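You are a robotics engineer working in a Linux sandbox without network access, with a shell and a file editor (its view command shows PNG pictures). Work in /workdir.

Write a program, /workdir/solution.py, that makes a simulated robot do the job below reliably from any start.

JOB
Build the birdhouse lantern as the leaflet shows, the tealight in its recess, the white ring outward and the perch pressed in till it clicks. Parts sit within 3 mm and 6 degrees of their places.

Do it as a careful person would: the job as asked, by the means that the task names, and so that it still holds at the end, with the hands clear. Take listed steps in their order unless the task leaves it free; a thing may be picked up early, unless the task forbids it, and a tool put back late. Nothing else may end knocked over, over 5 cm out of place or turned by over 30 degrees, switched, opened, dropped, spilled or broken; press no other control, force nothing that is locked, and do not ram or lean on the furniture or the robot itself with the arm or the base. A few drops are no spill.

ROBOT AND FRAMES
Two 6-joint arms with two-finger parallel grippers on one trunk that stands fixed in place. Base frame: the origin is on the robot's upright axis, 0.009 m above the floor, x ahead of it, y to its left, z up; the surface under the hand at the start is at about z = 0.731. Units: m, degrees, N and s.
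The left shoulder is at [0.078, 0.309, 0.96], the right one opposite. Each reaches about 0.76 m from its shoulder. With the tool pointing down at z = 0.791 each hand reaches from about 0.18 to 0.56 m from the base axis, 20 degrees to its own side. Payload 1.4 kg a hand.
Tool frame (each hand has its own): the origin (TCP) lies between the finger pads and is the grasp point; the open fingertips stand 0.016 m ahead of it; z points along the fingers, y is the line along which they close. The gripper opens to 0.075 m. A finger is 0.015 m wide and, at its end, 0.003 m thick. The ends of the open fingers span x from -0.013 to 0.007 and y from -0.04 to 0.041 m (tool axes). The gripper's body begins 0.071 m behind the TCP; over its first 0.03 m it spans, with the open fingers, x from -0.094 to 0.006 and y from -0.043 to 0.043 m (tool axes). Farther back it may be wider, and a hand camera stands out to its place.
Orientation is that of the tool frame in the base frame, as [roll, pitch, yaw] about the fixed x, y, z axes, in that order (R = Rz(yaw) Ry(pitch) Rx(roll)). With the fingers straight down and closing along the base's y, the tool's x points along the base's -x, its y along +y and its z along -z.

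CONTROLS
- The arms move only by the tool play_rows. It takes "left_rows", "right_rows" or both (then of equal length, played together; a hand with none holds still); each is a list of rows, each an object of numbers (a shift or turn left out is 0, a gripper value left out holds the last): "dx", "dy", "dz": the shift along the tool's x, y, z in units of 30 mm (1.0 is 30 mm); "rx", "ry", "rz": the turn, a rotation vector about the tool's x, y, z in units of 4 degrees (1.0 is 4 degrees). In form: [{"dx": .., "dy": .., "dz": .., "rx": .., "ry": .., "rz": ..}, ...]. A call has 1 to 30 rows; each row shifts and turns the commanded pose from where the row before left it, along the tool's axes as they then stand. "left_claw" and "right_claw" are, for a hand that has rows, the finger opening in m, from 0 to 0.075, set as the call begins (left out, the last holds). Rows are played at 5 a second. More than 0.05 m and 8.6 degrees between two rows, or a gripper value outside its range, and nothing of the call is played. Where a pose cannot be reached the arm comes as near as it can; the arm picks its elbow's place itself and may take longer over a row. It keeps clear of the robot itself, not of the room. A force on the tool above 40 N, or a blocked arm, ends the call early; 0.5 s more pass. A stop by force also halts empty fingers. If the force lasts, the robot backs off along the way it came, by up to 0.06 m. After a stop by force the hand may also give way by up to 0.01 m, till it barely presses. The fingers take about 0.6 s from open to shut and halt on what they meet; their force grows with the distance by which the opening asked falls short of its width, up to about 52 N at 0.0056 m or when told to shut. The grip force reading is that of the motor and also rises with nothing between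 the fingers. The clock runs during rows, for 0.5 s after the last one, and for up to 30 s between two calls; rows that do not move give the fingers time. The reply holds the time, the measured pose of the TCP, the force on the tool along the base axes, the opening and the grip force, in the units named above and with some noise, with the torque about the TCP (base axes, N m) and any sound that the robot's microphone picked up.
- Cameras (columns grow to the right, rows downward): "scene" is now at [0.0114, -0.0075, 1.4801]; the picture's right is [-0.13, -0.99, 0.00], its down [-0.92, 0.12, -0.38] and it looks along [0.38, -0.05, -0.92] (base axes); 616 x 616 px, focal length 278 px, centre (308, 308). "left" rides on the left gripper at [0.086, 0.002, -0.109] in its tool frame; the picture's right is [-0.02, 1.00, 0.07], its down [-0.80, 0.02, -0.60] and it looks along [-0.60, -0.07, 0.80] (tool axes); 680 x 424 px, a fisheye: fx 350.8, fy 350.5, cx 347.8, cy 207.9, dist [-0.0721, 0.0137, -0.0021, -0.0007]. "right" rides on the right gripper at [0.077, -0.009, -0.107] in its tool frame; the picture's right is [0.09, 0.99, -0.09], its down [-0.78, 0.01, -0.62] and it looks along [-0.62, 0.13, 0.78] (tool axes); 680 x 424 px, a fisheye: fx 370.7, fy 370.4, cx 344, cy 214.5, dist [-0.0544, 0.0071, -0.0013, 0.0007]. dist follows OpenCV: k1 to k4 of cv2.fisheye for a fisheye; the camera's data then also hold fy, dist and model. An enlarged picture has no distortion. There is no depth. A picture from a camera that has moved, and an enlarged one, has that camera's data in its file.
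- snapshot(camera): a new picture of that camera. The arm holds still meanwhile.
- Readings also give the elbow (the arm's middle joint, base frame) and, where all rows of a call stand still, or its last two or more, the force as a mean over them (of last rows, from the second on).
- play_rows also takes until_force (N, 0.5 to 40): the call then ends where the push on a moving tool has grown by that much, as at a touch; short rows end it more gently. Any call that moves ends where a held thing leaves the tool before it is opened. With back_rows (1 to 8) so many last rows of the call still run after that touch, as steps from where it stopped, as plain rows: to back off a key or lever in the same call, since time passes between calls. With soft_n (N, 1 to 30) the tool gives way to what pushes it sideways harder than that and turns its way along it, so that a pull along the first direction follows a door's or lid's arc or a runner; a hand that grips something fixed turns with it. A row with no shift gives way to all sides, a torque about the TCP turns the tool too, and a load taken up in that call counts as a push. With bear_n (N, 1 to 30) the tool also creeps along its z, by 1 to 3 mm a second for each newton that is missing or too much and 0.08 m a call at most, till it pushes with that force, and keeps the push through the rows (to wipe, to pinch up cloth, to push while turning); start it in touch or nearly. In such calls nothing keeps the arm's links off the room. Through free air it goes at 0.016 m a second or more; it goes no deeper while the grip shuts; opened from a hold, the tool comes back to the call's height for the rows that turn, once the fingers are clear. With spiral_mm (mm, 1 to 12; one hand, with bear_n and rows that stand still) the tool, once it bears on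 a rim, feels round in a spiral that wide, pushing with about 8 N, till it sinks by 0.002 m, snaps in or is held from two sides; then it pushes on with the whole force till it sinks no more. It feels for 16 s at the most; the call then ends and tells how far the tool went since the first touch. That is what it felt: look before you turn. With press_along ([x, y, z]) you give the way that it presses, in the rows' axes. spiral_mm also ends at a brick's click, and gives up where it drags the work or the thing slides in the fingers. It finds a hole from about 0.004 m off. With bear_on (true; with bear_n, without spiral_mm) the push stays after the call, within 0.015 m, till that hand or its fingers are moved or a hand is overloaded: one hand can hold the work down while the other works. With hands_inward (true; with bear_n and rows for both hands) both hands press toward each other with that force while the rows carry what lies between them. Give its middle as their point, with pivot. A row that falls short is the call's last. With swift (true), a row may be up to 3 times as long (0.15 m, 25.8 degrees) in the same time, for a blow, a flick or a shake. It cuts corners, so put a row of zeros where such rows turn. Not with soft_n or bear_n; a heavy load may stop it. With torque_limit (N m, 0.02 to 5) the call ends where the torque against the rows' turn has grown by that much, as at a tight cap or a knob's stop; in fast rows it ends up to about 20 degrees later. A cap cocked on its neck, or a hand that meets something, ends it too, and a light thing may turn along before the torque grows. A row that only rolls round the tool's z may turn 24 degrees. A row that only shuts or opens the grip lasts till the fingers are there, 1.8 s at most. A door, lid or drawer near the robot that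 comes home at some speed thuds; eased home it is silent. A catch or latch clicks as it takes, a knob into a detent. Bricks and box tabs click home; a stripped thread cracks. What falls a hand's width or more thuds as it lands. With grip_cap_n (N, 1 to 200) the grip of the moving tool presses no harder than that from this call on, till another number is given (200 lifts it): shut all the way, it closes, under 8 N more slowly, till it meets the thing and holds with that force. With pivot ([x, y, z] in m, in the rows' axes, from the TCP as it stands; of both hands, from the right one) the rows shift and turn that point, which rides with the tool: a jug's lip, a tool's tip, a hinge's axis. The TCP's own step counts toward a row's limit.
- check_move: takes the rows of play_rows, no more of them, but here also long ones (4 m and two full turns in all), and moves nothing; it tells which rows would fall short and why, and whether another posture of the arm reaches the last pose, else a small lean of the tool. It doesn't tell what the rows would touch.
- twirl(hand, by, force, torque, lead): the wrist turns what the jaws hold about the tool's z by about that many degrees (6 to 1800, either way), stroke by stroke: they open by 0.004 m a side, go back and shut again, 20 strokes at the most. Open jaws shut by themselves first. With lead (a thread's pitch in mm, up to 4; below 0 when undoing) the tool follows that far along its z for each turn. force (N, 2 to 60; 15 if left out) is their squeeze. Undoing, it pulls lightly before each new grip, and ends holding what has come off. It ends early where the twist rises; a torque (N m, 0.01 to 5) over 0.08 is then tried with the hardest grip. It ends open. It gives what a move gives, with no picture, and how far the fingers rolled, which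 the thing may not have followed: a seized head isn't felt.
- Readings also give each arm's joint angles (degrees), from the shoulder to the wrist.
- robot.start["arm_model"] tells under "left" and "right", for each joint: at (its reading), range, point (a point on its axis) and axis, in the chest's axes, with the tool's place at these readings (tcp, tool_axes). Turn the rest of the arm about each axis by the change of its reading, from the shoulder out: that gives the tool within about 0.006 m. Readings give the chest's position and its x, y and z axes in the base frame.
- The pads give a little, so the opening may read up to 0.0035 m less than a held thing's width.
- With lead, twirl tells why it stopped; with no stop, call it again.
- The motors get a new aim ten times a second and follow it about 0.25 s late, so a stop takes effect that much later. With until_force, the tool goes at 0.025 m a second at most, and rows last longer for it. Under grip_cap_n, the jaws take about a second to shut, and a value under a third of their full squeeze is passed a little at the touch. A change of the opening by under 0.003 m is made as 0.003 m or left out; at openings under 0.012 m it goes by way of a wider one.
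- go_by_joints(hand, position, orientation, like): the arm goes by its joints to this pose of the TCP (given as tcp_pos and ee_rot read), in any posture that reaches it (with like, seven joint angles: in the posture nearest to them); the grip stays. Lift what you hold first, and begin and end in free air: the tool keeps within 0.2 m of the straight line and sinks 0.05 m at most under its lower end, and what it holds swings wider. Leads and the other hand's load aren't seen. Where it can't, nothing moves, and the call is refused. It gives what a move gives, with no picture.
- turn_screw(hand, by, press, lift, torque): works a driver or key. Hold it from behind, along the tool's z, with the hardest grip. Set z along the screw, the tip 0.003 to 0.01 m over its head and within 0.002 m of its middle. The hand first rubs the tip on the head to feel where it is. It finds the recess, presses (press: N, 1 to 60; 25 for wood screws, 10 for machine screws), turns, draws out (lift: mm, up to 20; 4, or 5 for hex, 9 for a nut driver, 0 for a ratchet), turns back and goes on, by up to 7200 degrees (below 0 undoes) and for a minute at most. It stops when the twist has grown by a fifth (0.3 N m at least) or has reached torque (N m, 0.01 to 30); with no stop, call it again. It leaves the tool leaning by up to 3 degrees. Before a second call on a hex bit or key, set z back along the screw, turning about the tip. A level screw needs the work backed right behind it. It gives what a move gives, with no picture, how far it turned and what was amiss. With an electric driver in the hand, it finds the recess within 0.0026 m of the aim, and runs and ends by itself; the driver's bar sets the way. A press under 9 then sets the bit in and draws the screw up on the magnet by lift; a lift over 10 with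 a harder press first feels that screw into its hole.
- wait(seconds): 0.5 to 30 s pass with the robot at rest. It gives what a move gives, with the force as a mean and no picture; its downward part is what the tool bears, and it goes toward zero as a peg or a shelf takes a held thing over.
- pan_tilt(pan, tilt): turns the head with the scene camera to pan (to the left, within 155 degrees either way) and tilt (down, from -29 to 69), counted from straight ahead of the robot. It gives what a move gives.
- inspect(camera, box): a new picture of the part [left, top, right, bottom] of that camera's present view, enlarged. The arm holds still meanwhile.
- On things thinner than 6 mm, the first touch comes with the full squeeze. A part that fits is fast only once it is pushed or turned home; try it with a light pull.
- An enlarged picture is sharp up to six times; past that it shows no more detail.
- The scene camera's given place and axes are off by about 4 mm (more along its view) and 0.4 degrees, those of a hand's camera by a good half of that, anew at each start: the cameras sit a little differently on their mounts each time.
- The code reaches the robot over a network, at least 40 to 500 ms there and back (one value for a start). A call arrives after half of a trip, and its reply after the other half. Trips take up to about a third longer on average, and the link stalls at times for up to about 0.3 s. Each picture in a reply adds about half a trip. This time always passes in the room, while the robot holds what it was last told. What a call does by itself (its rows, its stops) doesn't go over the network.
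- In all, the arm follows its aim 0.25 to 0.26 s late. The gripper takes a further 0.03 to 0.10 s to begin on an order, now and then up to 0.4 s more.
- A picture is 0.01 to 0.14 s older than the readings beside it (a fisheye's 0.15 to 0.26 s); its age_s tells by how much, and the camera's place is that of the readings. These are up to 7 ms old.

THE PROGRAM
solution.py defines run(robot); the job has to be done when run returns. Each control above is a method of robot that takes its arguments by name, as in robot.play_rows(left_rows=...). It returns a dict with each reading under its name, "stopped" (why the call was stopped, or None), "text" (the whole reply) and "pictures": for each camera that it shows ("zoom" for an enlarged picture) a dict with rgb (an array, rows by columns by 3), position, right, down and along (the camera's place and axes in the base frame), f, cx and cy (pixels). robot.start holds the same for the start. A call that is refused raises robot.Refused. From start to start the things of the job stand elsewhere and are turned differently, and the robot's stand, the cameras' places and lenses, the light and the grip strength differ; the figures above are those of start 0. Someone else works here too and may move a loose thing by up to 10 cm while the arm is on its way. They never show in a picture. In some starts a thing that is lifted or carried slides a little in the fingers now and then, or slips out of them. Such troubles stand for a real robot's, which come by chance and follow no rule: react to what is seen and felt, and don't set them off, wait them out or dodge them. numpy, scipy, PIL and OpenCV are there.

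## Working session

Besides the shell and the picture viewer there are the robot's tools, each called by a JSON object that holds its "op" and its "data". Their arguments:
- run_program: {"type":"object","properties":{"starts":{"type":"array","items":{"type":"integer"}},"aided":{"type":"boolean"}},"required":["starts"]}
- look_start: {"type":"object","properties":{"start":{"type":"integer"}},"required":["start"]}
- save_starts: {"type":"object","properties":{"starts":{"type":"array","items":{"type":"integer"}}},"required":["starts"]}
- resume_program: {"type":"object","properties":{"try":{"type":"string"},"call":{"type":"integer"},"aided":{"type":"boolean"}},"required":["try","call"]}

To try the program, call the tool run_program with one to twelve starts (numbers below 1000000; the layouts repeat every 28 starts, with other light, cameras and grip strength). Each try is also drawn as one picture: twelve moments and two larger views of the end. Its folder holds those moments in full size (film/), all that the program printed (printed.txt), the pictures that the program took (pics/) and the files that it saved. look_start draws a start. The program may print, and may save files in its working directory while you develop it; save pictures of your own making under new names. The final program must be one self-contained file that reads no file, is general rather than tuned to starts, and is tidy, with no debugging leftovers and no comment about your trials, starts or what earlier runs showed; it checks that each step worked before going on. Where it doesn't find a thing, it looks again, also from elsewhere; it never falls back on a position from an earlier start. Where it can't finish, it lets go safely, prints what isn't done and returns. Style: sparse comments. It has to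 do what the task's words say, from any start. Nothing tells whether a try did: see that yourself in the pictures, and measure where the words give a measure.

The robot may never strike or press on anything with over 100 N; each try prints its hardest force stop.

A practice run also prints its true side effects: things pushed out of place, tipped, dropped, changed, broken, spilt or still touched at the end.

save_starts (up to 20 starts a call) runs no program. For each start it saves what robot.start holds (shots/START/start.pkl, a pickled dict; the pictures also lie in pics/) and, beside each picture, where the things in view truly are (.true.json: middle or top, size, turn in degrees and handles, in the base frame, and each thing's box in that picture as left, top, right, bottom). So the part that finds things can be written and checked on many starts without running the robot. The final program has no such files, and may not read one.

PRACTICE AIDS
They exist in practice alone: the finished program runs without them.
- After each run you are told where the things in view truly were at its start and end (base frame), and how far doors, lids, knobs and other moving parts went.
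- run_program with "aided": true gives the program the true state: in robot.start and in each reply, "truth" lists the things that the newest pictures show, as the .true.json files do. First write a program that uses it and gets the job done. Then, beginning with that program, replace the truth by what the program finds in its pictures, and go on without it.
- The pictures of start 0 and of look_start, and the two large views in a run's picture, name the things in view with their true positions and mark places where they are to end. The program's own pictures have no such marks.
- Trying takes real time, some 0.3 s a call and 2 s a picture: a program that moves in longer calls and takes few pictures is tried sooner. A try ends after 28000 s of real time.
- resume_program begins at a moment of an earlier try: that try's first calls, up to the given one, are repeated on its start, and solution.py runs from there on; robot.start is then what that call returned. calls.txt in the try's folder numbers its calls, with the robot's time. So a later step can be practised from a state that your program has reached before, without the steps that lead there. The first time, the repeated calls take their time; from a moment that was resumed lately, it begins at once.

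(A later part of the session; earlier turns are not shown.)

```bash
cd /workdir && cat src/h_plan.py
```

```text
# ---------------------------------------------------------------- grasps

def around(a, b, step):
    return [a * np.cos(t) + b * np.sin(t) for t in np.arange(0, 360, step) * DEG]


def mirrored(*holds):
    return [((side * x, side * y, z), *rest) for (x, y, z), *rest in holds for side in ((1, -1) if x or y else (1,))]


def edgewise(x, width, heights):
    return (X, -X), mirrored(*(((x, 0, z), width, 1, 12) for z in heights))


# closing axes, and for each: the point of contact, the width there, how far the fingertips pass it (mm), and a cost
GABLE_FACES = ((Y, -Y), mirrored(((0, 0, 106), 4, 10, 0), ((0, 0, 12), 4, 10, 0.5), ((16, 0, 98), 4, 9, 0.3),
                                 ((31, 0, 91), 4, 9, 0.8), ((32, 0, 60), 4, 9, 0.5), ((32, 0, 20), 4, 9, 0.7)))
HOLDS = {
    "tealight": [(around(X, Y, 15), [((0, 0, 13), 38, 5, 0), ((0, 0, 15.5), 38, 5, 0.1), ((0, 0, 18), 38, 5, 0.3)])],
    "post": [(around(X, Y, 90), [((0, 0, 70), 20, 10, 0), ((0, 0, 56), 20, 6, 0.2), ((0, 0, 38), 20, 6, 0.5),
                                 ((0, 0, 12), 20, 6, 0.5)])],
    "low wall": [((Y, -Y), mirrored(((0, 0, 70), 4, 9, 0), ((0, 0, 11), 4, 10, 0.5), ((14, 0, 72), 4, 8, 0.3),
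                                    ((25, 0, 72), 4, 8, 0.8), ((26, 0, 40), 4, 8, 0.5), ((25, 0, 12), 4, 8, 0.7))),
                 edgewise(25.3, 21.8, (50, 54))],
    "gable wall": [GABLE_FACES, edgewise(29.2, 29.6, (70, 74))],
    "entrance wall": [GABLE_FACES, edgewise(28, 32, (70, 74))],
    "perch": [((Y, -Y), [((-32, 0, 0), 15, 5, 0)])],
    "roof": [((X, -X), mirrored(((0, 0, 69), 16, 8, 0), ((0, 38, 69), 16, 8, 2.5))),
             *((unit([(0.7 * side, 0, 1), (-0.7 * side, 0, -1)]), [((66 * side, 0, 9.7), 4.6, 8, 7)]) for side in (1, -1))],
    "bird": [((Y, -Y), [((3, 0, 29), 13, 8, 0), ((11, 0, 40), 13, 7, 0.5), ((-19, 0, 29), 13, 7, 0.8)]),
             (unit([(0.35, 0, 1), (-0.35, 0, -1)]), [((-14, 0, 26), 16, 4.5, 1)])],
}
SPARE, STANDOFF, HOVER, SHOWN, LIFT, MOST_RAISE = 0.016, 0.045, 0.022, 0.1, 0.025, 0.0032
# how deep each part goes into its place (mm), and how far it may slide home by itself (m)
DEPTHS = {"tealight": 5.5, "post": 11, "perch": 7, "roof": 14, "bird": 10.4} | dict.fromkeys(WALLS, 80)
SLIDES = {"tealight": (0.0015, 0.003), "roof": (0.002,), "bird": (0.001,)} | dict.fromkeys(WALLS, (0, 0.01, 0.02, 0.03))


class Grasps:
    """The ways to hold a part: tool poses in its frame, with their points of contact, widths and costs.

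    The last one is the present grasp of a part that is held. Those like the flops, which failed, are shunned.
    """

    def __init__(self, part, flops=()):
        turns, points = zip(*((np.column_stack([np.cross(y, z), y, z]), point) for axes, points in HOLDS[part.kind]
                              for y in axes for z in [np.eye(3)[abs(y).argmin()]] for point in points))
        turns = (np.array(turns)[:, None] @ turn(np.arange(0, 360, 10)[:, None] * DEG * Y)).reshape(-1, 3, 3)
        contacts, widths, reach, costs = (np.repeat(np.array(column, float), 36, 0) for column in zip(*points))
        contacts, widths = contacts * part.scale / 1000, widths * part.scale / 1000
        T = pose(contacts + turns[..., 2] * (reach[:, None] / 1000 - FINGERTIP) + turns[..., 0] * 0.002, turns)
        tight = (part.kind in WALLS) & (widths > 0.01)
        openings = widths + np.where(tight, 0.009, SPARE)
        middles, radii = hand_balls(openings)
        gaps = (part.at(np.eye(4)).distance(apply(T, middles)) - radii).min(1)
        k = np.flatnonzero(gaps > np.where(tight, -0.0007, 0.003))
        k = np.r_[k, k[-1]]
        self.T, self.contacts, self.widths, self.openings, self.costs = T[k], contacts[k], widths[k], openings[k], costs[k]
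        if part.held:
            self.T[-1], self.openings[-1] = inverse(part.seat), part.parent.opening + SPARE
            self.contacts[-1] = apply(self.T[-1], Z * 0.008)
        self.shunned = np.zeros(len(k))
        for flop in flops:
            self.shunned += 1.5 * np.exp(-norm(gap(self.T, flop) / np.repeat([0.012, 25 * DEG], 3)) ** 2)

    def skewed(self, part, k, yaw, lean):
        """Tool poses and openings for grasps that turn the part about their contacts and lean it about its foot."""
        T = skewed(part.T @ pose(R=turn(X * lean)) @ self.T[k], apply(part.T, self.contacts[k]), yaw)
        return T, np.minimum(self.openings[k] + 0.057 * abs(yaw) + 2 * abs(lean) * self.contacts[k, 2], WIDE_OPEN)

    def clashes(self, first, second):
        """The cost of two hands on the part at once, for each pair of these grasps."""
        i, j = np.meshgrid(first, second, indexing="ij")
        across = inverse(self.T[first])[:, None] @ self.T[second]
        cost = np.where((across[..., 2, 2] < 0.3) & (norm(self.contacts[i] - self.contacts[j]) > 0.018), 0.0, np.inf)
        for T, own, other in ((across, i, j), (inverse(across), j, i)):
            k = np.isfinite(cost)
            middles, radii = hand_balls(self.openings[other[k]])
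            points, half = apply(T[k], middles), self.openings[own[k], None, None] * Y / 2
            gaps = [part.distance(points - side * half, 0.06) for part, side in zip(hand_parts(0), (1, -1, 0))]
            cost[k] += shortfall((np.min(gaps, 0) - radii).min(1), 0.004, 0.016)
        return cost

    def chains(self, first, last, changes, limit):
        """Promising sequences of grasps with their costs, given the costs of starting and of ending with each."""
        if not changes:
            return [((first + last).min(), [(first + last).argmin()])]
        if first.min() + last.min() >= limit:
            return []
        a, b = (cheapest(costs, 60 // changes ** 2) for costs in (first, last + self.costs))
        if changes == 1:
            stages, cost = (a, b), first[a, None] + self.clashes(a, b)
        else:
            m = np.arange(0, len(self.T) - 1, 2)
            stages, between = (a, m, b), (self.costs + self.shunned)[m]
            cost = (first[a, None] + self.clashes(a, m) + between)[..., None] + self.clashes(m, b)
        cost = cost + (last + self.costs)[b]
        order = np.argsort(cost, axis=None)[np.arange(1, 30) ** 2 // 3 % cost.size]
        return [(cost.flat[k], [stage[i] for stage, i in zip(stages, np.unravel_index(k, cost.shape))]) for k in order]


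@functools.cache
def plain_grasps(kind, scale):
    return Grasps(Part(kind, np.eye(4), scale))


def cheapest(costs, count):
    return np.argsort(costs)[:min(np.isfinite(costs).sum(), count)]


def backed(T, distance):
    """The tool drawn back from T along its fingers and upward."""
    return shifted(T, unit(Z - 1.5 * T[..., :3, 2]) * distance)


def shortfall(value, least, enough):
    """A cost that rises from 0 to 1 as the value falls from enough to least, and is endless below that."""
    return np.where(value < least, np.inf, np.clip((enough - value) / (enough - least), 0, 1) ** 2)


def posture_cost(hand, T):
    room = joint_room(hand, T)
    return 1.5 * shortfall(room, 3 * DEG, 20 * DEG) + 3 * shortfall(room, 3 * DEG, 10 * DEG)


def way_out(seat):
    return -seat.T[:3, 0] if seat.kind == "perch" else Z


def drawn_out(seat, distance):
    """The pose of a part that is this far short of its seat."""
    return shifted(seat.T, way_out(seat) * distance)


def depth_of(part):
    return DEPTHS[part.kind] * part.scale / 1000


def entry_of(seat):
    """The point where a part passes into its place."""
    return drawn_out(seat, depth_of(seat) + 0.005)[:3, 3]


def tool_for(part, seat, distance):
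    """The pose of the tool that holds the part this far short of its seat."""
    return drawn_out(seat, distance) @ inverse(part.seat)


def skewed(T, centre, angle):
    return pose(centre, turn(Z * angle)) @ shifted(T, -centre)


def swept(hand, T, shift):
    """The tool T with its fingertips shifted over the bench, turned as far as the arm swings."""
    tip = apply(T, Z * FINGERTIP)
    a, b = (unit((point - arm_base(hand)) * (1, 1, 0)) for point in (tip, tip + shift))
    return shifted(skewed(T, tip, np.cross(a, b)), shift)


def slide_way(A, B):
    """Poses of a thing that slides over the bench from A to B."""
    return nudged(A, np.linspace(0, 1, 5)[:, None] * gap(A, B) * (1, 1, 0, 0, 0, 1))


def attitudes(heading, dip, roll):
    return Rotation.from_euler("ZYZ", np.c_[heading, 90 + dip, roll], degrees=True).as_matrix()


# ---------------------------------------------------------------- plans and routes

HANDOVER_COST, RELAY_COST, DRAG_COST, SHOVE_COST, ASTRAY_COST, STUCK_COST = 3.5, 2.5, 2.5, 3, 14, 40
RELAYED = ("tealight", "perch", "roof")
# the moves from its first place that are tried for a thing: lengths (mm), steps between their directions, and turns (degrees)
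SHOVES = {"post rack": ((18, 36), 30, (9,)), "wall rack": ((18, 36, 90), 30, (10, 21, 45)),
          "floor": ((40, 80), 45, (22,)), "roof": ((50, 90, 130), 30, (25,))}
MOST_RACK_SHIFT, MOST_RACK_TURN, SLOT_PLAY = 0.044, 26 * DEG, 5.5 * DEG


@dataclasses.dataclass
class Plan:
    """How a part gets to a seat: the arm that picks it up, the grasps in turn, and where it changes hands."""

    cost: float
    part: Part
    grasps: Grasps = None
    arm: Arm = None
    holds: tuple = ()
    meetings: tuple = ()
    skew: tuple = (0, 0)
    seat: Part = None
    slide: float = 0.0
    placing: float = 0.0


class Planner:
    def __init__(self, site):
        self.site, self.flops = site, []

    def gaps(self, arm, T, opening, things):
        """The free space around each ball of the arm with its tool at T, and the balls' radii."""
        (middles, radii), (limbs, girths) = hand_balls(opening), limb_balls(arm.hand, T)
        points, radii = np.concatenate([apply(T, middles), limbs[:, 3:]], 1), np.r_[radii, girths[3:]]
        return self.distance(points, things) - radii, radii

    def distance(self, points, things):
        found = points[..., 2] - self.site.level
        for thing in (*things, *self.site.clutter):
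            found = np.minimum(found, thing.distance(points))
        return found

    def cost(self, arm, stations, opening, things):
        """The cost of each way of taking the tool through the stations: endless if out of reach or blocked."""
        cost = np.max([posture_cost(arm.hand, T) for T in stations], 0)
        crowding, opening = np.zeros(len(cost)), np.broadcast_to(opening, len(cost))
        for T in stations:
            k = np.flatnonzero(np.isfinite(cost + crowding))
            if len(k):
                gaps, radii = self.gaps(arm, T[k], opening[k], things)
                crowding[k] = np.maximum(crowding[k], 0.7 * shortfall(gaps[:, radii < 0.005].min(1), 0.0003, 0.004)
                                         + 2.5 * shortfall(gaps[:, radii > 0.005].min(1), 0.004, 0.03))
        return cost + crowding

    def floored(self, T):
        """The tool at T, raised a little if its fingertips would meet the bench."""
        height = apply(T, FINGERTIPS)[..., 2].min(-1) - self.site.level
        return shifted(T, np.clip(0.0014 - height, 0, MOST_RAISE)[..., None] * Z)

    def approach(self, T):
        """The stations of a tool that picks something up at T, or sets it down there."""
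        return [self.floored(T), backed(T, 0.02), backed(T, STANDOFF), shifted(T, Z * LIFT)]

    def skews(self, part):
        """The turns and leans that the shutting fingers may give a part, with their costs. A rack turns along."""
        most, rate = {"tealight": (0, 0), "bird": (20, 0.6), "post": (15, 0.3)}.get(part.kind, (30, 0.3))
        yaws, leans = np.arange(-most, most + 1, 5) * DEG, [0]
        if part.home is not None:
            yaws = [0]
        elif part.parent:
            turned = gap(self.site.first_places[part.parent].T, part.parent.T)[5]
            yaws = yaws[(yaws == 0) | (abs(turned + yaws) < MOST_RACK_TURN)]
            if part.kind in WALLS:
                leans += [side * SLOT_PLAY - part.T[2, 1] for side in (1, -1)]
        return sorted((abs(yaw) / DEG * rate + 8 * abs(lean), (yaw, lean)) for yaw in yaws for lean in leans)

    def picks(self, arm, part, grasps):
        """For each grasp, the cost of picking the part up with it, and the skew that brings it into reach."""
        costs, skews = np.full(len(grasps.T), np.inf), np.zeros((len(grasps.T), 2))
        if part.held:
            costs[-1] = 0 if part.parent is arm else np.inf
            return costs, skews
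        for extra, skew in self.skews(part):
            k = np.flatnonzero((costs > extra) & (extra < costs.min() + 4))
            T, openings = grasps.skewed(part, k, *skew)
            cost = extra + self.cost(arm, self.approach(T), openings, self.site.standing)
            better = cost < costs[k]
            costs[k[better]], skews[k[better]] = cost[better], skew
        return costs + grasps.costs + grasps.shunned, skews

    def places(self, arm, seats, grasps, things):
        """For each grasp, the cost of putting the part in the best of the seats, that seat, and how far it slides."""
        ways, perch = list(itertools.product(seats, SLIDES.get(seats[0].kind, (0,)))), seats[0].kind == "perch"
        costs = np.full((len(ways), len(grasps.T)), np.inf)
        for cost, (seat, slide) in zip(costs, ways):
            k = np.flatnonzero(costs.min(0) > 60 * slide + 0.3)
            T, above = (drawn_out(seat, d) @ grasps.T[k] for d in (slide, depth_of(seat) + HOVER))
            sight = unit(apply(T, arm.lens.seat[:3, 3]) - seat.origin)
            stations = [T, above, backed(T, 0.035)] + [shifted(above, Z * SHOWN)] * perch
            cost[k] = (self.cost(arm, stations, grasps.openings[k] - 0.004, things) + 60 * slide + 0.6 * (1 + T[:, 2, 2])
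                       + (1.5 * (sight @ way_out(seat) < 0.3) if perch else shortfall(norm(sight[:, :2]), -0.1, 0.35)))
        if perch and np.isfinite(costs.min()):
            way, k = np.unravel_index(costs.argmin(), costs.shape)
            costs += self.backing(arm.other, seats[0], [*things, arm.at(ways[way][0].T @ grasps.T[k])])[0]
        return costs.min(0) + grasps.shunned, [ways[k] for k in costs.argmin(0)]

    def touches(self, arm, points, way, things):
        """Poses that set the shut fingertips on one of the points to push that way, with their costs."""
        R = attitudes(*grid(range(0, 360, 10), range(5, 81, 10), range(0, 360, 20)).T)
        R = R[R[:, :, 2] @ way > 0.1]
        tips = apply(pose(R=R), FINGERTIPS)
        T = pose(points[:, None] - tips[np.arange(len(R)), (tips @ way).argmax(1)], R).reshape(-1, 4, 4)
        T = np.random.default_rng(0).permutation(T[np.isfinite(posture_cost(arm.hand, T))])[:1200]
        stations = [shifted(T, -way * d) for d in (0.004, HOVER)]
        return self.cost(arm, stations, 0, things) + 0.7 * (1 - T[:, :3, 2] @ way), T

    def backing(self, arm, seat, things):
        """The cost and the pose of setting the shut fingers against the house right behind the perch."""
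        costs, T = self.touches(arm, seat.place([(0.088, 0, 0)]), way_out(seat), things)
< truncated lines 290-327 >
..., k = choices[total.argmin()]
        return Plan(total.min(), part, grasps, arm, [k], (), picks[arm][1][k], part.at(spots[total.argmin()]))

    def free_place(self, arm):
        """A place on the bench where the arm can lay its load as it holds it."""
        part, things = arm.load, self.site.standing
        options = grid(np.arange(0.26, 0.57, 0.05), np.arange(-0.4, 0.41, 0.05), range(-60, 61, 30), (50, 70, 90), (-90, 0, 90))
        T = pose(options[:, :3] * (1, 1, 0), attitudes(*options[:, 2:].T))
        points, (middles, radii) = apply(T @ part.seat, part.shape.points * part.scale), hand_balls(arm.opening + SPARE)
        rise = self.site.level - np.minimum(points[..., 2].min(1), (apply(T, middles)[..., 2] - radii).min(1) - 0.005)
        T, points = shifted(T, rise[:, None] * Z), points[:, ::3] + rise[:, None, None] * Z
        crowded = np.min([thing.distance(points).min(1) for thing in things + self.site.clutter], 0) < 0.015
        cost = 40 * points[..., 2].mean(1) + 20 * (crowded | ~self.site.on_bench(points).all(1))
        cost += self.cost(arm, self.approach(T), arm.opening + SPARE, things)
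        if not np.isfinite(cost.min()):
            raise Trouble(f"there is no place for the {part.kind}")
        return part.at(T[cost.argmin()] @ part.seat)

    def plan(self, part, grasps, picks, places):
        """The cheapest way to the seat: straight there, by way of the bench, or changing hands once or twice."""
        best = Plan(np.inf, part)
        for changes, arm in itertools.product(range(1 if part.kind in RELAYED[:2] else 3), self.site.arms):
            (first, skews), (last, ways) = picks[arm], places[arm.other if changes == 1 else arm]
            for cost, holds in grasps.chains(first + HANDOVER_COST * changes, last, changes, best.cost):
                if cost >= best.cost - 0.2:
                    break
                pairs = zip((arm, arm.other), holds, holds[1:])
                meetings = [self.handover(giver, grasps, a, b) for giver, a, b in pairs]
                cost += sum(extra for extra, _ in meetings)
                if cost < best.cost:
                    best = Plan(cost, part, grasps, arm, holds, [T for _, T in meetings], skews[holds[0]], *ways[holds[-1]])
        picking, placing = (min(costs.min() for costs, _ in ways.values()) for ways in (picks, places))
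        if part.kind in RELAYED and best.cost > picking + placing + RELAY_COST:
            best = min(best, self.relay(part, grasps, picks, places), key=lambda plan: plan.cost)
        return dataclasses.replace(best, placing=placing)

    def plans(self, parts, seat_groups):
        """A table of plans for taking each of these like parts to each group of seats."""
        grasps, arms = Grasps(parts[0], self.flops), self.site.arms
        things = [thing for thing in self.site.things if [thing] != parts]
        picks = [{arm: self.picks(arm, part, grasps) for arm in arms} for part in parts]
        places = [{arm: self.places(arm, seats, grasps, things) for arm in arms} for seats in seat_groups]
        return [[self.plan(part, grasps, pick, place) for place in places] for part, pick in zip(parts, picks)]

    def shifts(self, part):
        """The shifts by which a part can slide over the bench."""
        shifts = np.array([length * way for length in np.arange(0.03, 0.19, 0.03) for way in around(X, Y, 15)])
        points = part.place(part.shape.points)[:, None] + shifts * np.linspace(0, 1, 8)[:, None, None, None]
        others = [thing for thing in self.site.things if thing is not part] + self.site.clutter
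        gaps = np.min([thing.distance(points) for thing in others], (0, 2))
        return shifts[(gaps.min(0) >= np.minimum(gaps[0], 0.004)) & self.site.on_bench(part.middle + shifts)]

    def drag(self, part, shift):
        """The cost of sliding a part by a fingertip on its top, with the arm and its first pose."""
        height = part.place(part.shape.points)[:, 2].max() - part.middle[2]
        points = part.middle + [Z * height]
        if part.kind == "tealight":
            points = part.place(np.c_[ring(22, sides=8), np.full(8, 18.6)] / 1000)
            points = points[(points - part.middle) @ unit(shift) < -0.006]
        options, home = [], part.seat
        for arm in self.site.arms:
            costs, T = self.touches(arm, points, -Z, self.site.things)
            k = cheapest(costs, 200)
            costs, T = costs[k], T[k]
            for share in (0.3, 0.6, 1):
                part.seat = shifted(home, share * shift)
                costs += self.cost(arm, [shifted(swept(arm.hand, T, share * shift), Z * 0.004)], 0, self.site.things) / 4
            part.seat = home
            options += zip(costs, [arm] * len(T), T)
        return min(options, key=lambda option: option[0], default=(np.inf, None, None))

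    def burden(self, rack, kind, limit):
        """The cost of emptying a rack, parts of that kind first, as far as it is under the limit.

        A rack that is far from its first place has to go back before it is empty.
        """
        parts = sorted((part for part in self.site.parts if part.parent is rack), key=lambda part: -part.origin[0])
        step = gap(self.site.first_places[rack].T, rack.T)
        astray = abs(step[5]) > MOST_RACK_TURN or norm(step[:3]) > MOST_RACK_SHIFT
        total = astray * (ASTRAY_COST if parts[1:] else STUCK_COST)
        for part in parts:
            if astray and part.kind != kind:
                total += ASTRAY_COST / 2
            elif total < limit:
                grasps = plain_grasps(part.kind, part.scale)
                total += min(STUCK_COST, *(self.picks(arm, part, grasps)[0].min() for arm in self.site.arms))
        return total

    def handles(self, root):
        """Plans for gripping a thing, or the posts and walls that stand in it, in groups."""
        for part, arm in itertools.product(self.site.riders(root), self.site.arms):
            if part.kind in ("post", "roof", *WALLS):
                grasps = plain_grasps(part.kind, part.scale)
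                costs, skews = self.picks(arm, part, grasps)
                if len(best := cheapest(costs, 60)):
                    yield [Plan(costs[k] + 2 * (part.kind == "post"), part, grasps, arm, [k], (), skews[k]) for k in best]

    def best_handle(self, root, way, handles):
        """The plan for taking the root along the way by the best of the handles."""
        best, home = Plan(np.inf, root), root.seat
        for plans in handles:
            part, grasps, k = plans[0].part, plans[0].grasps, [plan.holds[0] for plan in plans]
            costs = np.array([plan.cost for plan in plans])
            for root.seat in way[2::2]:
                costs += self.cost(plans[0].arm, self.approach(part.T @ grasps.T[k])[::2], grasps.openings[k], self.site.things) / 2
            root.seat = home
            if costs.min() < best.cost:
                best = dataclasses.replace(plans[costs.argmin()], cost=costs.min(), seat=root.at(way[-1]))
        return best

    def shove(self, root, burden, ignored=()):
        """The plan for gripping a thing and sliding it over the bench, if that lessens the burden enough."""
        first, home, handles = self.site.first_places.get(root, root).T, root.seat, list(self.handles(root))
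        others = [thing for thing in self.site.things if thing.chain[-1] not in (root, *ignored)] + self.site.clutter
        (lengths, fan, yaws), best, choice = SHOVES[root.kind], burden(np.inf) - SHOVE_COST, None
        shifts = [0 * X] + [length / 1000 * way for length in lengths for way in around(X, Y, fan)]
        steps = [gap(home, shifted(first @ upright(0 * Z, yaw * DEG), shift))
                 for shift in shifts for yaw in np.r_[0, yaws, np.negative(yaws)]]
        for effort, step in sorted((norm(step * np.repeat([20, 2], 3)), tuple(step)) for step in steps):
            if effort > best:
                break
            way = slide_way(home, nudged(home, np.array(step)))
            gaps = np.min([thing.distance(apply(way, root.shape.points * root.scale)) for thing in others], (0, 2))
            if gaps.min() >= min(gaps[0], 0.004):
                root.seat = way[-1]
                cost, root.seat = effort + burden(best - effort), home
                if cost < best and cost + (plan := self.best_handle(root, way, handles)).cost / 3 < best:
                    best, choice = cost + plan.cost / 3, plan
        return choice

    def escapes(self, arm, q, strays):
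        """The posture q, others with the hand higher, nearer, drawn back or swung out, and so many roomy ones."""
        tool, (swing, lift) = tool_at(arm.hand, q), np.eye(6)[:2] * DEG
        inward = unit((arm_base(arm.hand) - tool[:3, 3]) * (1, 1, 0))
        poses = shifted(tool, np.array([5 * Z, 11 * Z, 16 * Z, 6 * Z + 8 * inward, 14 * (Z + inward), -8 * tool[:3, 2]]) / 100)
        postures = [q, *joints_of(arm.hand, poses[joint_room(arm.hand, poses) > 0])[0], q - 15 * lift, q - 35 * lift,
                    q + (25 * SIDE[arm.hand] - 0.3 * q[0] / DEG) * swing]
        if strays:
            steps = np.random.default_rng(0).normal(0, 16 * DEG, (400, 6))
            steps = steps[joint_room(arm.hand, tool_at(arm.hand, q + steps)) > 0]
            room = [self.clearance(arm, tool_at(arm.hand, q + share * steps)) - 0.04 * share for share in (0.15, 0.4, 0.7, 1)]
            postures += list(q + steps[cheapest(-np.min(room, 0), strays)])
        return postures

    def ways(self, arm, start, goal):
        """Sequences of postures from start to goal, the plain and short ones first."""
        for strays in (0, 6):
            ways = [np.array([start, a, b, goal])
                    for a, b in itertools.product(self.escapes(arm, start, strays), self.escapes(arm, goal, strays))]
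            ways += [np.array([start, a, (a + b) / 2 - np.eye(6)[1] * 30 * DEG, b, goal]) for _, a, b, _ in ways]
            yield from sorted(ways, key=lambda way: norm(np.diff(way, axis=0) * (1, 1, 1, 0.5, 0.5, 0.2)).sum())

    def route(self, arm, T):
        """Commanded poses that take the tool to T clear of everything."""
        trials = []
        for way in self.ways(arm, *(joints_of(arm.hand, read)[0] for read in (arm.aim, arm.setting(T)))):
            path = joint_path(arm.hand, way)
            trials.append((self.safety(arm, path, T), path))
            if trials[-1][0] > 0:
                break
        safety, path = best_first(trials)[0]
        if safety < -0.02:
            raise Trouble(f"no clear way for the {arm.hand} hand")
        return path[1:]

    def clearance(self, arm, T):
        """The free space around the arm and its load for each pose of its tool."""
        things = [thing for thing in self.site.things if thing is not arm.load] + [arm.other]
        gaps = self.gaps(arm, T, arm.opening, things)[0].min(1)
        if arm.load:
            points = apply(T @ arm.load.seat, arm.load.shape.points * arm.load.scale)
            gaps = np.minimum(gaps, self.distance(points, things).min(1))
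        return gaps

    def safety(self, arm, path, end):
        """By how much the path keeps more than the wanted distance, which is less near its ends."""
        dense = np.concatenate([nudged(path[:-1], gap(path[:-1], path[1:]) * t)[:, None] for t in (0, 0.5)], 1)
        dense = np.concatenate([dense.reshape(-1, 4, 4), path[-1:]])
        T = nudged(dense, np.linspace(gap(path[0], arm.T), gap(path[-1], end), len(dense)))
        gaps = self.clearance(arm, T)
        travelled = np.r_[0, np.cumsum(norm(gap(T[:-1], T[1:]) * np.repeat([1, 0.06], 3)))]
        first, last = np.minimum(gaps, 0.7 * gaps)[[0, -1]]
        wanted = np.minimum(first + 0.15 * travelled, last + 0.15 * (travelled[-1] - travelled))
        wanted = np.minimum(wanted - 0.003, 0.03)
        return (gaps - wanted).min() - 0.02 * (gaps < np.minimum(wanted, 0.003)).any()

    def lookout(self, arm, focus, stations):
        """A pose out of the other arm's way from which the arm's camera sees the focus."""
        side, eye = SIDE[arm.hand], self.site.head.origin
        swing, out, up, veer, roll = grid(np.arange(0, 81, 16) * DEG * side, (0.17, 0.24, 0.32), (-0.04, 0.02, 0.09),
                                          (-0.5, 0, 0.5), np.arange(0, 360, 30) * DEG).T
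        points = arm_base(arm.hand) + np.c_[out * np.cos(swing), out * np.sin(swing), up]
        z = unit(focus - points)
        y = unit(np.cross(Z, z))
        R = np.stack([np.cross(y, z), y, z], -1) @ turn(roll[:, None] * Z) @ turn(veer[:, None] * X + 0.35 * Y)
        T = np.concatenate([[arm.T], pose(points, R)])
        cost = posture_cost(arm.hand, T) + 2 * norm(T[:, :3, 3] - focus) + np.r_[-0.4, abs(veer)]
        sight = unit(apply(inverse(T), focus) - arm.lens.seat[:3, 3])
        cost += 5 * ((sight[:, 0] < -0.5) | (sight[:, 0] > -0.12) | (sight[:, 2] < 0.75))
        T, cost = T[np.isfinite(cost)], cost[np.isfinite(cost)]
        lenses = apply(T, arm.lens.seat[:3, 3])
        cost += np.any([part.hides(focus + 0 * lenses, lenses) for part in self.site.parts], 0)
        middles, radii = hand_balls(WIDE_OPEN)
        few, (limbs, girths) = (radii > 0.005) | (np.arange(len(radii)) % 5 == 0), limb_balls(arm.hand, T)
        points, radii = np.concatenate([apply(T, middles[few]), limbs[:, 4:]], 1), np.r_[radii[few], girths[4:]]
        others = np.concatenate([apply(stations, middles[few]), limb_balls(arm.other.hand, stations)[0][:, 7:]], 1)
        cost += 4 * shortfall((KDTree(others.reshape(-1, 3)).query(points)[0] - radii).min(1), 0.06, 0.16)
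        cost += 3 * shortfall((self.distance(points, self.site.things) - radii).min(1), 0.02, 0.045)
        for ray in unit(np.r_[stations[:, :3, 3], [focus]] - eye):
            cost += 0.6 * shortfall((norm(np.cross(points - eye, ray)) - radii).min(1) + 0.05, 0, 0.12)
        if not np.isfinite(cost.min()):
            raise Trouble(f"no free place for the {arm.hand} hand")
        return T[cost.argmin()]


@functools.cache
def meeting_poses(hand):
    """Tool poses at which this hand can offer a part to the other."""
    side = SIDE[hand]
    options = grid((0.32, 0.4), [0], (0.96, 1.03), np.arange(20, 140, 20) * -side, range(-20, 61, 20), range(0, 360, 30))
    T = pose(options[:, :3], attitudes(*options[:, 3:].T))
    return T[(posture_cost(hand, T) < 0.5) & (apply(T, -WRIST_TO_TCP)[:, 1] * side > 0.07)]


def joint_path(hand, postures):
    """Tool poses along straight lines between the postures, no farther apart than a row may be."""
    path = [tool_at(hand, postures[:1])]
    for a, b in zip(postures, postures[1:]):
        poses = tool_at(hand, np.linspace(a, b, 13))
        steps = gap(poses[:-1], poses[1:]) * 12
        count = int(np.ceil(max(norm(steps[:, :3]).max() / 0.04, norm(steps[:, 3:]).max() / (7.5 * DEG)) - 1e-6))
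        if count:
            path.append(tool_at(hand, np.linspace(a, b, count + 1)[1:]))
    return np.concatenate(path + [tool_at(hand, postures[-1:])])
```

```bash
cd /workdir && sed -n 286,330p src/h_plan.py
```

```text
    def backing(self, arm, seat, things):
        """The cost and the pose of setting the shut fingers against the house right behind the perch."""
        costs, T = self.touches(arm, seat.place([(0.088, 0, 0)]), way_out(seat), things)
        return (costs.min(), T[costs.argmin()]) if len(T) else (np.inf, None)

    def handover(self, giver, grasps, first, second):
        """The cost of handing the part from one grasp to the other, and the giving tool's pose for it."""
        taker, across = giver.other, inverse(grasps.T[first]) @ grasps.T[second]
        T = meeting_poses(giver.hand)
        cost = posture_cost(giver.hand, T) + posture_cost(taker.hand, T @ across)
        cost[apply(T @ across, -WRIST_TO_TCP)[:, 1] * SIDE[taker.hand] < 0.07] = np.inf
        T = T[cheapest(cost, 12)]
        cost = sum(self.cost(arm, [tool, tool @ pose(-Z * STANDOFF)], grasps.openings[k], self.site.standing)
                   for arm, tool, k in ((giver, T, first), (taker, T @ across, second)))
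        return (cost.min(), T[cost.argmin()]) if len(T) else (np.inf, None)

    def relay(self, part, grasps, picks, places):
        """The plan to set the part down where it can best be taken anew, with the cost of its whole way."""
        things, rest = [t for t in self.site.things if t is not part], resting(part.kind, part.scale)[0]
        x, y, yaw = grid(np.arange(0.26, 0.57, 0.05), np.arange(-0.4, 0.41, 0.05), np.arange(0, 360, 30) * DEG).T
        spots = pose(np.c_[x, y, 0 * x + self.site.level], turn(yaw[:, None] * Z)) @ rest
        points = apply(spots, part.shape.points[::3] * part.scale)
        free = np.min([thing.distance(points).min(1) for thing in things + self.site.clutter], 0) > 0.012
        spots = spots[free & self.site.on_bench(points).all(1)]
        middles, radii = hand_balls(grasps.openings)
        heights = (apply(rest @ grasps.T, middles)[..., 2] - radii).min(1)

        def visits(ways, drop=0.0):
            """For each spot, the cheapest of these grasps there: its cost, its arm and its number."""
            blocked, above = np.where(heights + drop < -MOST_RAISE, np.inf, 0), shifted(spots, Z * drop)
            options = [(costs[k], arm, k) for arm, costs in ways.items() for k in cheapest(costs + blocked, 5)]
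            table = np.array([np.full(len(spots), np.inf)] + [
                cost + self.cost(arm, self.approach(above @ grasps.T[k])[::2], grasps.openings[k], things)
                for cost, arm, k in options])
            return table.min(0), [([None] + options)[i] for i in table.argmin(0)]

        down, choices = visits({arm: costs for arm, (costs, _) in picks.items()}, 0.006 * part.held)
        total = RELAY_COST + down + visits({arm: costs + grasps.costs for arm, (costs, _) in places.items()})[0]
        if not np.isfinite(total).any():
            return Plan(np.inf, part)
        _, arm, k = choices[total.argmin()]
        return Plan(total.min(), part, grasps, arm, [k], (), picks[arm][1][k], part.at(spots[total.argmin()]))

    def free_place(self, arm):
```

```bash
cd /workdir && sed -n 1,300p src/i_job.py
```

```text
# ---------------------------------------------------------------- the job

ORDER = ("tealight", "post", "low wall", "entrance wall", "gable wall", "perch", "roof", "bird")
TIPS = {"post": [(0, 0, -11)], "low wall": [(-34, 0, 0), (34, 0, 0)], "gable wall": [(-42, 0, 0), (42, 0, 0)],
        "entrance wall": [(-42, 0, 0), (42, 0, 0)], "roof": [(0, -42, 53), (0, 42, 53)], "perch": [(7, 0, 0)]}
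PECKS = np.array([(0, 0)] * 4 + [(0, 1), (0, -1), (1, 0), (-1, 0), (0, 0), (0, 0), (0, 2), (0, -2)]) * 0.0006
MOST_SETBACKS, MOST_REPEATS, MOST_DRAGS, MOST_PUSH = 30, 6, 8, 31


def squeeze_for(part):
    return 6 if part.kind == "tealight" else 200


def tips_of(part):
    """The points of a part that go into its place first."""
    return np.array(TIPS.get(part.kind, [(0, 0, 0)])) * part.scale / 1000


def alike(A, B, within):
    """Whether two poses agree that closely, with a degree counting as a millimetre."""
    return norm(gap(A, B).reshape(2, 3) * [[1], [0.001 / DEG]]).max() < within


def draggable(part):
    return not (part.parent or part.askew or part.kind in ("post", "bird") and lean_of(part.T) < 45 * DEG)


def sits_in(part):
    miss = gap(part.home, part.seat)
    return norm(miss[:3]) < 0.0026 and norm(miss[3:] * (1, 1, part.kind != "tealight")) < 6 * DEG


class Job:
    def __init__(self, robot):
        self.site = Site(robot)
        self.planner, self.mishaps = Planner(self.site), (Trouble, robot.Refused, ValueError)
        self.floor, self.front, self.hold, self.drags = None, 0, None, collections.Counter()

    # ---- where things belong

    def seats(self, kind):
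        """The places for parts of that kind, each as the group of its equally good seats."""
        front, (wall,), (roof,) = self.front, self.site.all_of("entrance wall"), self.site.all_of("roof")
        parent = {"perch": wall, "bird": roof}.get(kind, self.floor)
        spots = {
            "tealight": [[(0, 0, 10.5, yaw) for yaw in range(0, 360, 45)]],
            "post": [[(x, y, 16, 180 + 90 * k)] for k, (x, y) in enumerate(SOCKETS)],
            "low wall": [[(x, 0, 16, yaw) for yaw in (90, -90)] for x in (50, -50)],
            "entrance wall": [[(0, 42 * front, 16, 90 + 90 * front)]],
            "gable wall": [[(0, -42 * front, 16, yaw) for yaw in (0, 180)]],
            "perch": [[(0, -2, 40, 90)]],
            "roof": [[(0, 0, 87.3, yaw) for yaw in (0, 180)]],
            "bird": [[(0, 0, 63.8, 0 if wall.T[:3, 0] @ roof.T[:3, 0] > 0 else 180)]],
        }[kind]
        rolls = pose(R=turn(np.arange(0, 360, 60 if kind == "perch" else 360)[:, None] * DEG * X))
        return [[Part(kind, spot(*place, parent.scale) @ roll, parent.scale, parent) for place in group for roll in rolls]
                for group in spots]

    def house(self):
        return self.site.riders(self.floor)

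    def loose(self, kind):
        return [part for part in self.site.all_of(kind) if self.floor not in part.chain]

    def free_seats(self, kind):
        return [group for group in self.seats(kind)
                if all(norm(part.origin - group[0].origin) > 0.01 for part in self.house() if part.kind == kind)]

    def next_plan(self, kind):
        loose, free = self.loose(kind), self.free_seats(kind)
        table = self.planner.plans([p for p in loose if p.held] or [p for p in loose if not p.lost] or loose, free)
        matchings = [[row[k] for row, k in zip(table, order)] for order in itertools.permutations(range(len(free)), len(table))]
        return min(min(matchings, key=lambda plans: sum(min(p.cost, 15) for p in plans)), key=lambda p: p.cost)

    def rehearse(self, front, limit=np.inf):
        """The cost of the last steps with the entrance on that side of the floor, as far as it is under the limit."""
        self.front, total = front, 0
        before = [(part, part.parent, part.seat) for part in self.site.parts]
        for kind in ORDER[3:]:
            if total < limit:
                plan = self.next_plan(kind)
                total += min(plan.cost, STUCK_COST, plan.placing + (8 if draggable(plan.part) else np.inf))
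            (part,), seat = self.site.all_of(kind), self.seats(kind)[0][0]
            part.parent, part.seat = seat.parent, seat.seat
        for part, parent, seat in before:
            part.parent, part.seat = parent, seat
        self.front = 0
        return total

    # ---- moving and taking

    def travel(self, arm, T):
        if norm(gap(arm.T, T)) > 0.002:
            if arm.play(self.planner.route(arm, T))["stopped"]:
                raise Trouble(f"the {arm.hand} arm met something on its way")
            arm.aim = nudged(arm.aim, 0.3 * gap(arm.aim, arm.read))

    def make_way(self, arm, focus, stations):
        """Sends the other hand to where it can watch the focus while this one goes through the stations."""
        self.travel(arm.other, self.planner.lookout(arm.other, focus, np.array([arm.T, *stations])))

    def park(self):
        for arm in sorted(self.site.arms, key=lambda arm: -arm.origin[2]):
            swing, lift = (35, -5) if arm.load else (82, -20)
            self.travel(arm, tool_at(arm.hand, np.array([swing * SIDE[arm.hand], lift, -2 - lift, -20, 0, 0]) * DEG))

    def close_in(self, arm, part):
        """Looks at a part that the arm is about to touch."""
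        if part.held:
            seen = self.site.look([part], self.site.arms, False, [part])
        else:
            seen = self.site.look(self.site.riders(part.chain[-1]), [arm], True, [part])
        if seen.get(part, 0) < SEEN:
            self.miss(part, f"the {part.kind} is not where it was")

    def miss(self, part, reason):
        if not part.held:
            part.lose()
        raise Trouble(reason)

    def clasp(self, arm, part, grasps, k, skew):
        """Brings the open fingers round the part and shuts them."""
        def goal(short=0.0):
            T = self.planner.floored(grasps.skewed(part, k, *skew)[0])
            return T @ pose(-Z * short) if held else backed(T, short)

        held, yaw, opening, self.hold = part.held, skew[0], grasps.skewed(part, k, *skew)[1], grasps.T[k]
        if opening < arm.opening:
            arm.grip(opening)
        self.travel(arm, goal(STANDOFF))
        arm.grip(opening)
        self.close_in(arm, part)
        if not alike(arm.T, goal(STANDOFF), 0.025):
            raise Surprise(f"the {part.kind} has shifted")
        arm.move(goal(0.025))
        self.site.look([part], self.site.arms if held else [arm], False)
        arm.steer(goal())
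        if abs(yaw) > 6 * DEG:
            arm.grip(0, 7)
        arm.grip(0, squeeze_for(part))
        if not max(grasps.widths[k] - 0.0045, 0.001) < arm.opening < grasps.widths[k] + 0.004 + 0.03 * abs(yaw):
            self.miss(part, f"the fingers missed the {part.kind}")
        if part.kind in WALLS and not held:
            part.chain[-1].put(skewed(part.chain[-1].T, apply(part.T, grasps.contacts[k]), yaw))

    def take(self, arm, part, grasps, k, skew=(0, 0)):
        self.clasp(arm, part, grasps, k, skew)
        part.lodge(arm, inverse(self.planner.floored(part.T @ self.hold)) @ part.T)

    def fetch(self, plan):
        """Picks the part up and passes it on as planned. Gives the arm that then holds it."""
        arm, part, grasps = plan.arm, plan.part, plan.grasps
        self.hold = grasps.T[plan.holds[0]]
        if part.parent is not arm:
            places = [part] if plan.meetings else [part, plan.seat]
            self.make_way(arm, entry_of(plan.seat), [place.T @ self.hold for place in places])
            self.take(arm, part, grasps, plan.holds[0], plan.skew)
            arm.move(shifted(arm.T, Z * LIFT), 0.007)
            for seat, *_ in self.seats(part.kind):
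                self.draw_back(arm, seat)
            self.check_hold(arm)
        for k, meeting in zip(plan.holds[1:], plan.meetings):
            self.make_way(arm, meeting[:3, 3], [meeting])
            self.travel(arm, meeting)
            self.take(arm.other, part, grasps, k)
            arm.grip(arm.opening + SPARE)
            arm.move(arm.T @ pose(-Z * STANDOFF))
            arm = arm.other
            self.check_hold(arm)
        return arm

    def check_hold(self, arm, setting=()):
        """Finds how the part sits in the hand: by its own camera, or by all of them in a setting of other parts."""
        part = arm.load
        seen = self.site.look([*setting, part], self.site.arms if setting else [arm], bool(setting), [part])
        if seen.get(part, 1) < SEEN or not alike(inverse(part.seat), self.hold, 0.01):
            raise Surprise(f"the {part.kind} does not sit in the hand as planned")

    # ---- rearranging

    def shove(self, plan):
        """Slides a thing over the bench, gripping it or a part that stands in it."""
        arm, part, root = plan.arm, plan.part, plan.part.chain[-1]
        grip = inverse(root.T) @ part.T @ plan.grasps.T[plan.holds[0]]
        self.make_way(arm, root.middle, slide_way(root.T, plan.seat.T) @ grip)
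        self.clasp(arm, part, plan.grasps, plan.holds[0], plan.skew)
        start = arm.T
        for T in slide_way(root.T, plan.seat.T)[1:] @ inverse(root.T) @ start:
            arm.move(T, 0.003)
        root.put(slide_way(root.T, arm.T @ inverse(start) @ root.T)[-1])
        arm.play([nudged(arm.aim, 0.7 * gap(arm.aim, arm.read))])
        arm.grip(arm.opening + SPARE)
        arm.move(backed(arm.T, STANDOFF))
        self.review()

    def rearrange(self, root, burden, bearable):
        """Shoves a thing to where the coming steps are easier. Tells whether it did."""
        if self.drags[root] >= MOST_DRAGS or any(arm.load for arm in self.site.arms) or burden(np.inf) < bearable:
            return False
        self.drags[root] += 1
        if plan := self.planner.shove(root, burden):
            self.shove(plan)
        return bool(plan)

    def make_room(self, rack, burden):
        """Shoves the house or the roof out of the way that the rack has to go. Tells whether it did."""
        movable = [self.floor, *self.loose("roof")]
        if plan := self.planner.shove(rack, burden, movable):
            points = apply(slide_way(rack.T, plan.seat.T), rack.shape.points * rack.scale)
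            thing = min(movable, key=lambda thing: thing.distance(points).min())
            return self.rearrange(thing, lambda _: STUCK_COST * (thing.distance(points).min() < 0.018), 1)
        return False

    def set_down(self, arm, place):
        part = arm.load
        self.make_way(arm, place.origin, [place.T @ self.hold])
        self.travel(arm, shifted(place.T, Z * HOVER) @ inverse(part.seat))
        self.check_hold(arm, [self.floor])
        self.release(arm, place)
        self.close_in(arm, part)

    def release(self, arm, place):
        arm.steer(shifted(place.T, Z * 0.006) @ inverse(arm.load.seat))
        arm.move(shifted(place.T, -Z * 0.002) @ inverse(arm.load.seat), 0.002)
        arm.load.lodge(None, place.seat)
        arm.grip(arm.opening + SPARE)
        arm.move(backed(arm.T, STANDOFF))

    def lay_aside(self, arm):
        """Lays the arm's load on the bench however it hangs in the fingers."""
        part, place = arm.load, self.planner.free_place(arm)
        above = shifted(place.T, Z * HOVER) @ inverse(part.seat)
        self.make_way(arm, place.origin, [above])
        self.travel(arm, above)
        self.release(arm, place)
        part.lose()

    def drag(self, arm, part, T, shift):
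        """Slides a part over the bench by a fingertip on its top."""
        touch = Body(inverse(part.T) @ T, part)
        self.make_way(arm, part.middle, [T, swept(arm.hand, T, shift)])
        arm.grip(0)
        self.travel(arm, shifted(T, Z * HOVER))
        for height in (0.008, 0.002):
            self.close_in(arm, part)
            arm.steer(shifted(touch.T, Z * height))
        lead = lead_for(arm.hand, arm.read, -5 * Z) - np.r_[Z, 0 * Z] * 0.003
        arm.play(nudged(arm.aim, np.linspace(0.2, 1, 5)[:, None] * lead))
        arm.play(swept(arm.hand, arm.aim, np.linspace(0, 1, 30)[:, None] * shift))
        arm.play(nudged(arm.aim, np.linspace(0.2, 1, 5)[:, None] * gap(arm.aim, shifted(arm.read, Z * HOVER))))
        part.seat = shifted(part.seat, shift)
        self.review()

    def bring_nearer(self, plan):
        """Slides the part to where it is easier to take. Tells whether there was such a place."""
        part, planner = plan.part, self.planner
        if not draggable(part) or plan.cost <= plan.placing + DRAG_COST + 1 or self.drags[part] >= MOST_DRAGS:
            return False
        home, grasps = part.seat, Grasps(part)

        def after(shift, cost):
            part.seat = shifted(home, shift)
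            result, part.seat = cost(), home
            return result + 10 * norm(shift)

        def picking():
            return min(planner.picks(arm, part, grasps)[0].min() for arm in self.site.arms)

        best, choice = plan.cost - 1, None
        for shift in sorted(planner.shifts(part), key=lambda shift: after(shift, picking))[:8]:
            cost = DRAG_COST + after(shift, lambda: self.next_plan(part.kind).cost)
            if cost > best + 1:
                break
            for share, more in ((1, 0), (0.5, DRAG_COST)):
                if cost + more < best:
                    extra, arm, T = planner.drag(part, share * shift)
                    if cost + more + extra / 2 < best:
                        best, choice = cost + more + extra / 2, (arm, part, T, share * shift)
        if choice:
            self.drags[part] += 1
            self.drag(*choice)
        return bool(choice)

    # ---- putting in

    def aim_for(self, seat):
        """Sets a wall's seat between the grooves as the posts truly stand."""
        if seat.kind in WALLS:
            posts = [part for part in self.house() if part.kind == "post"]
            grooves = np.concatenate([post.place([(0.008, 0, 0.08), (0, 0.008, 0.08)]) for post in posts])
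            a, b = (grooves[norm(grooves - tip).argmin()] for tip in apply(seat.T, tips_of(seat)))
            seat.put(upright((a + b) / 2 - Z * depth_of(seat), np.arctan2(*(b - a)[1::-1])))

    def watch(self, arm, seat, touching=False):
        """Looks at the house and the held part. Gives how far the part's tips are from their places.

        The perch is mostly hidden at its hole, so it counts as firm in the hand.
        """
```

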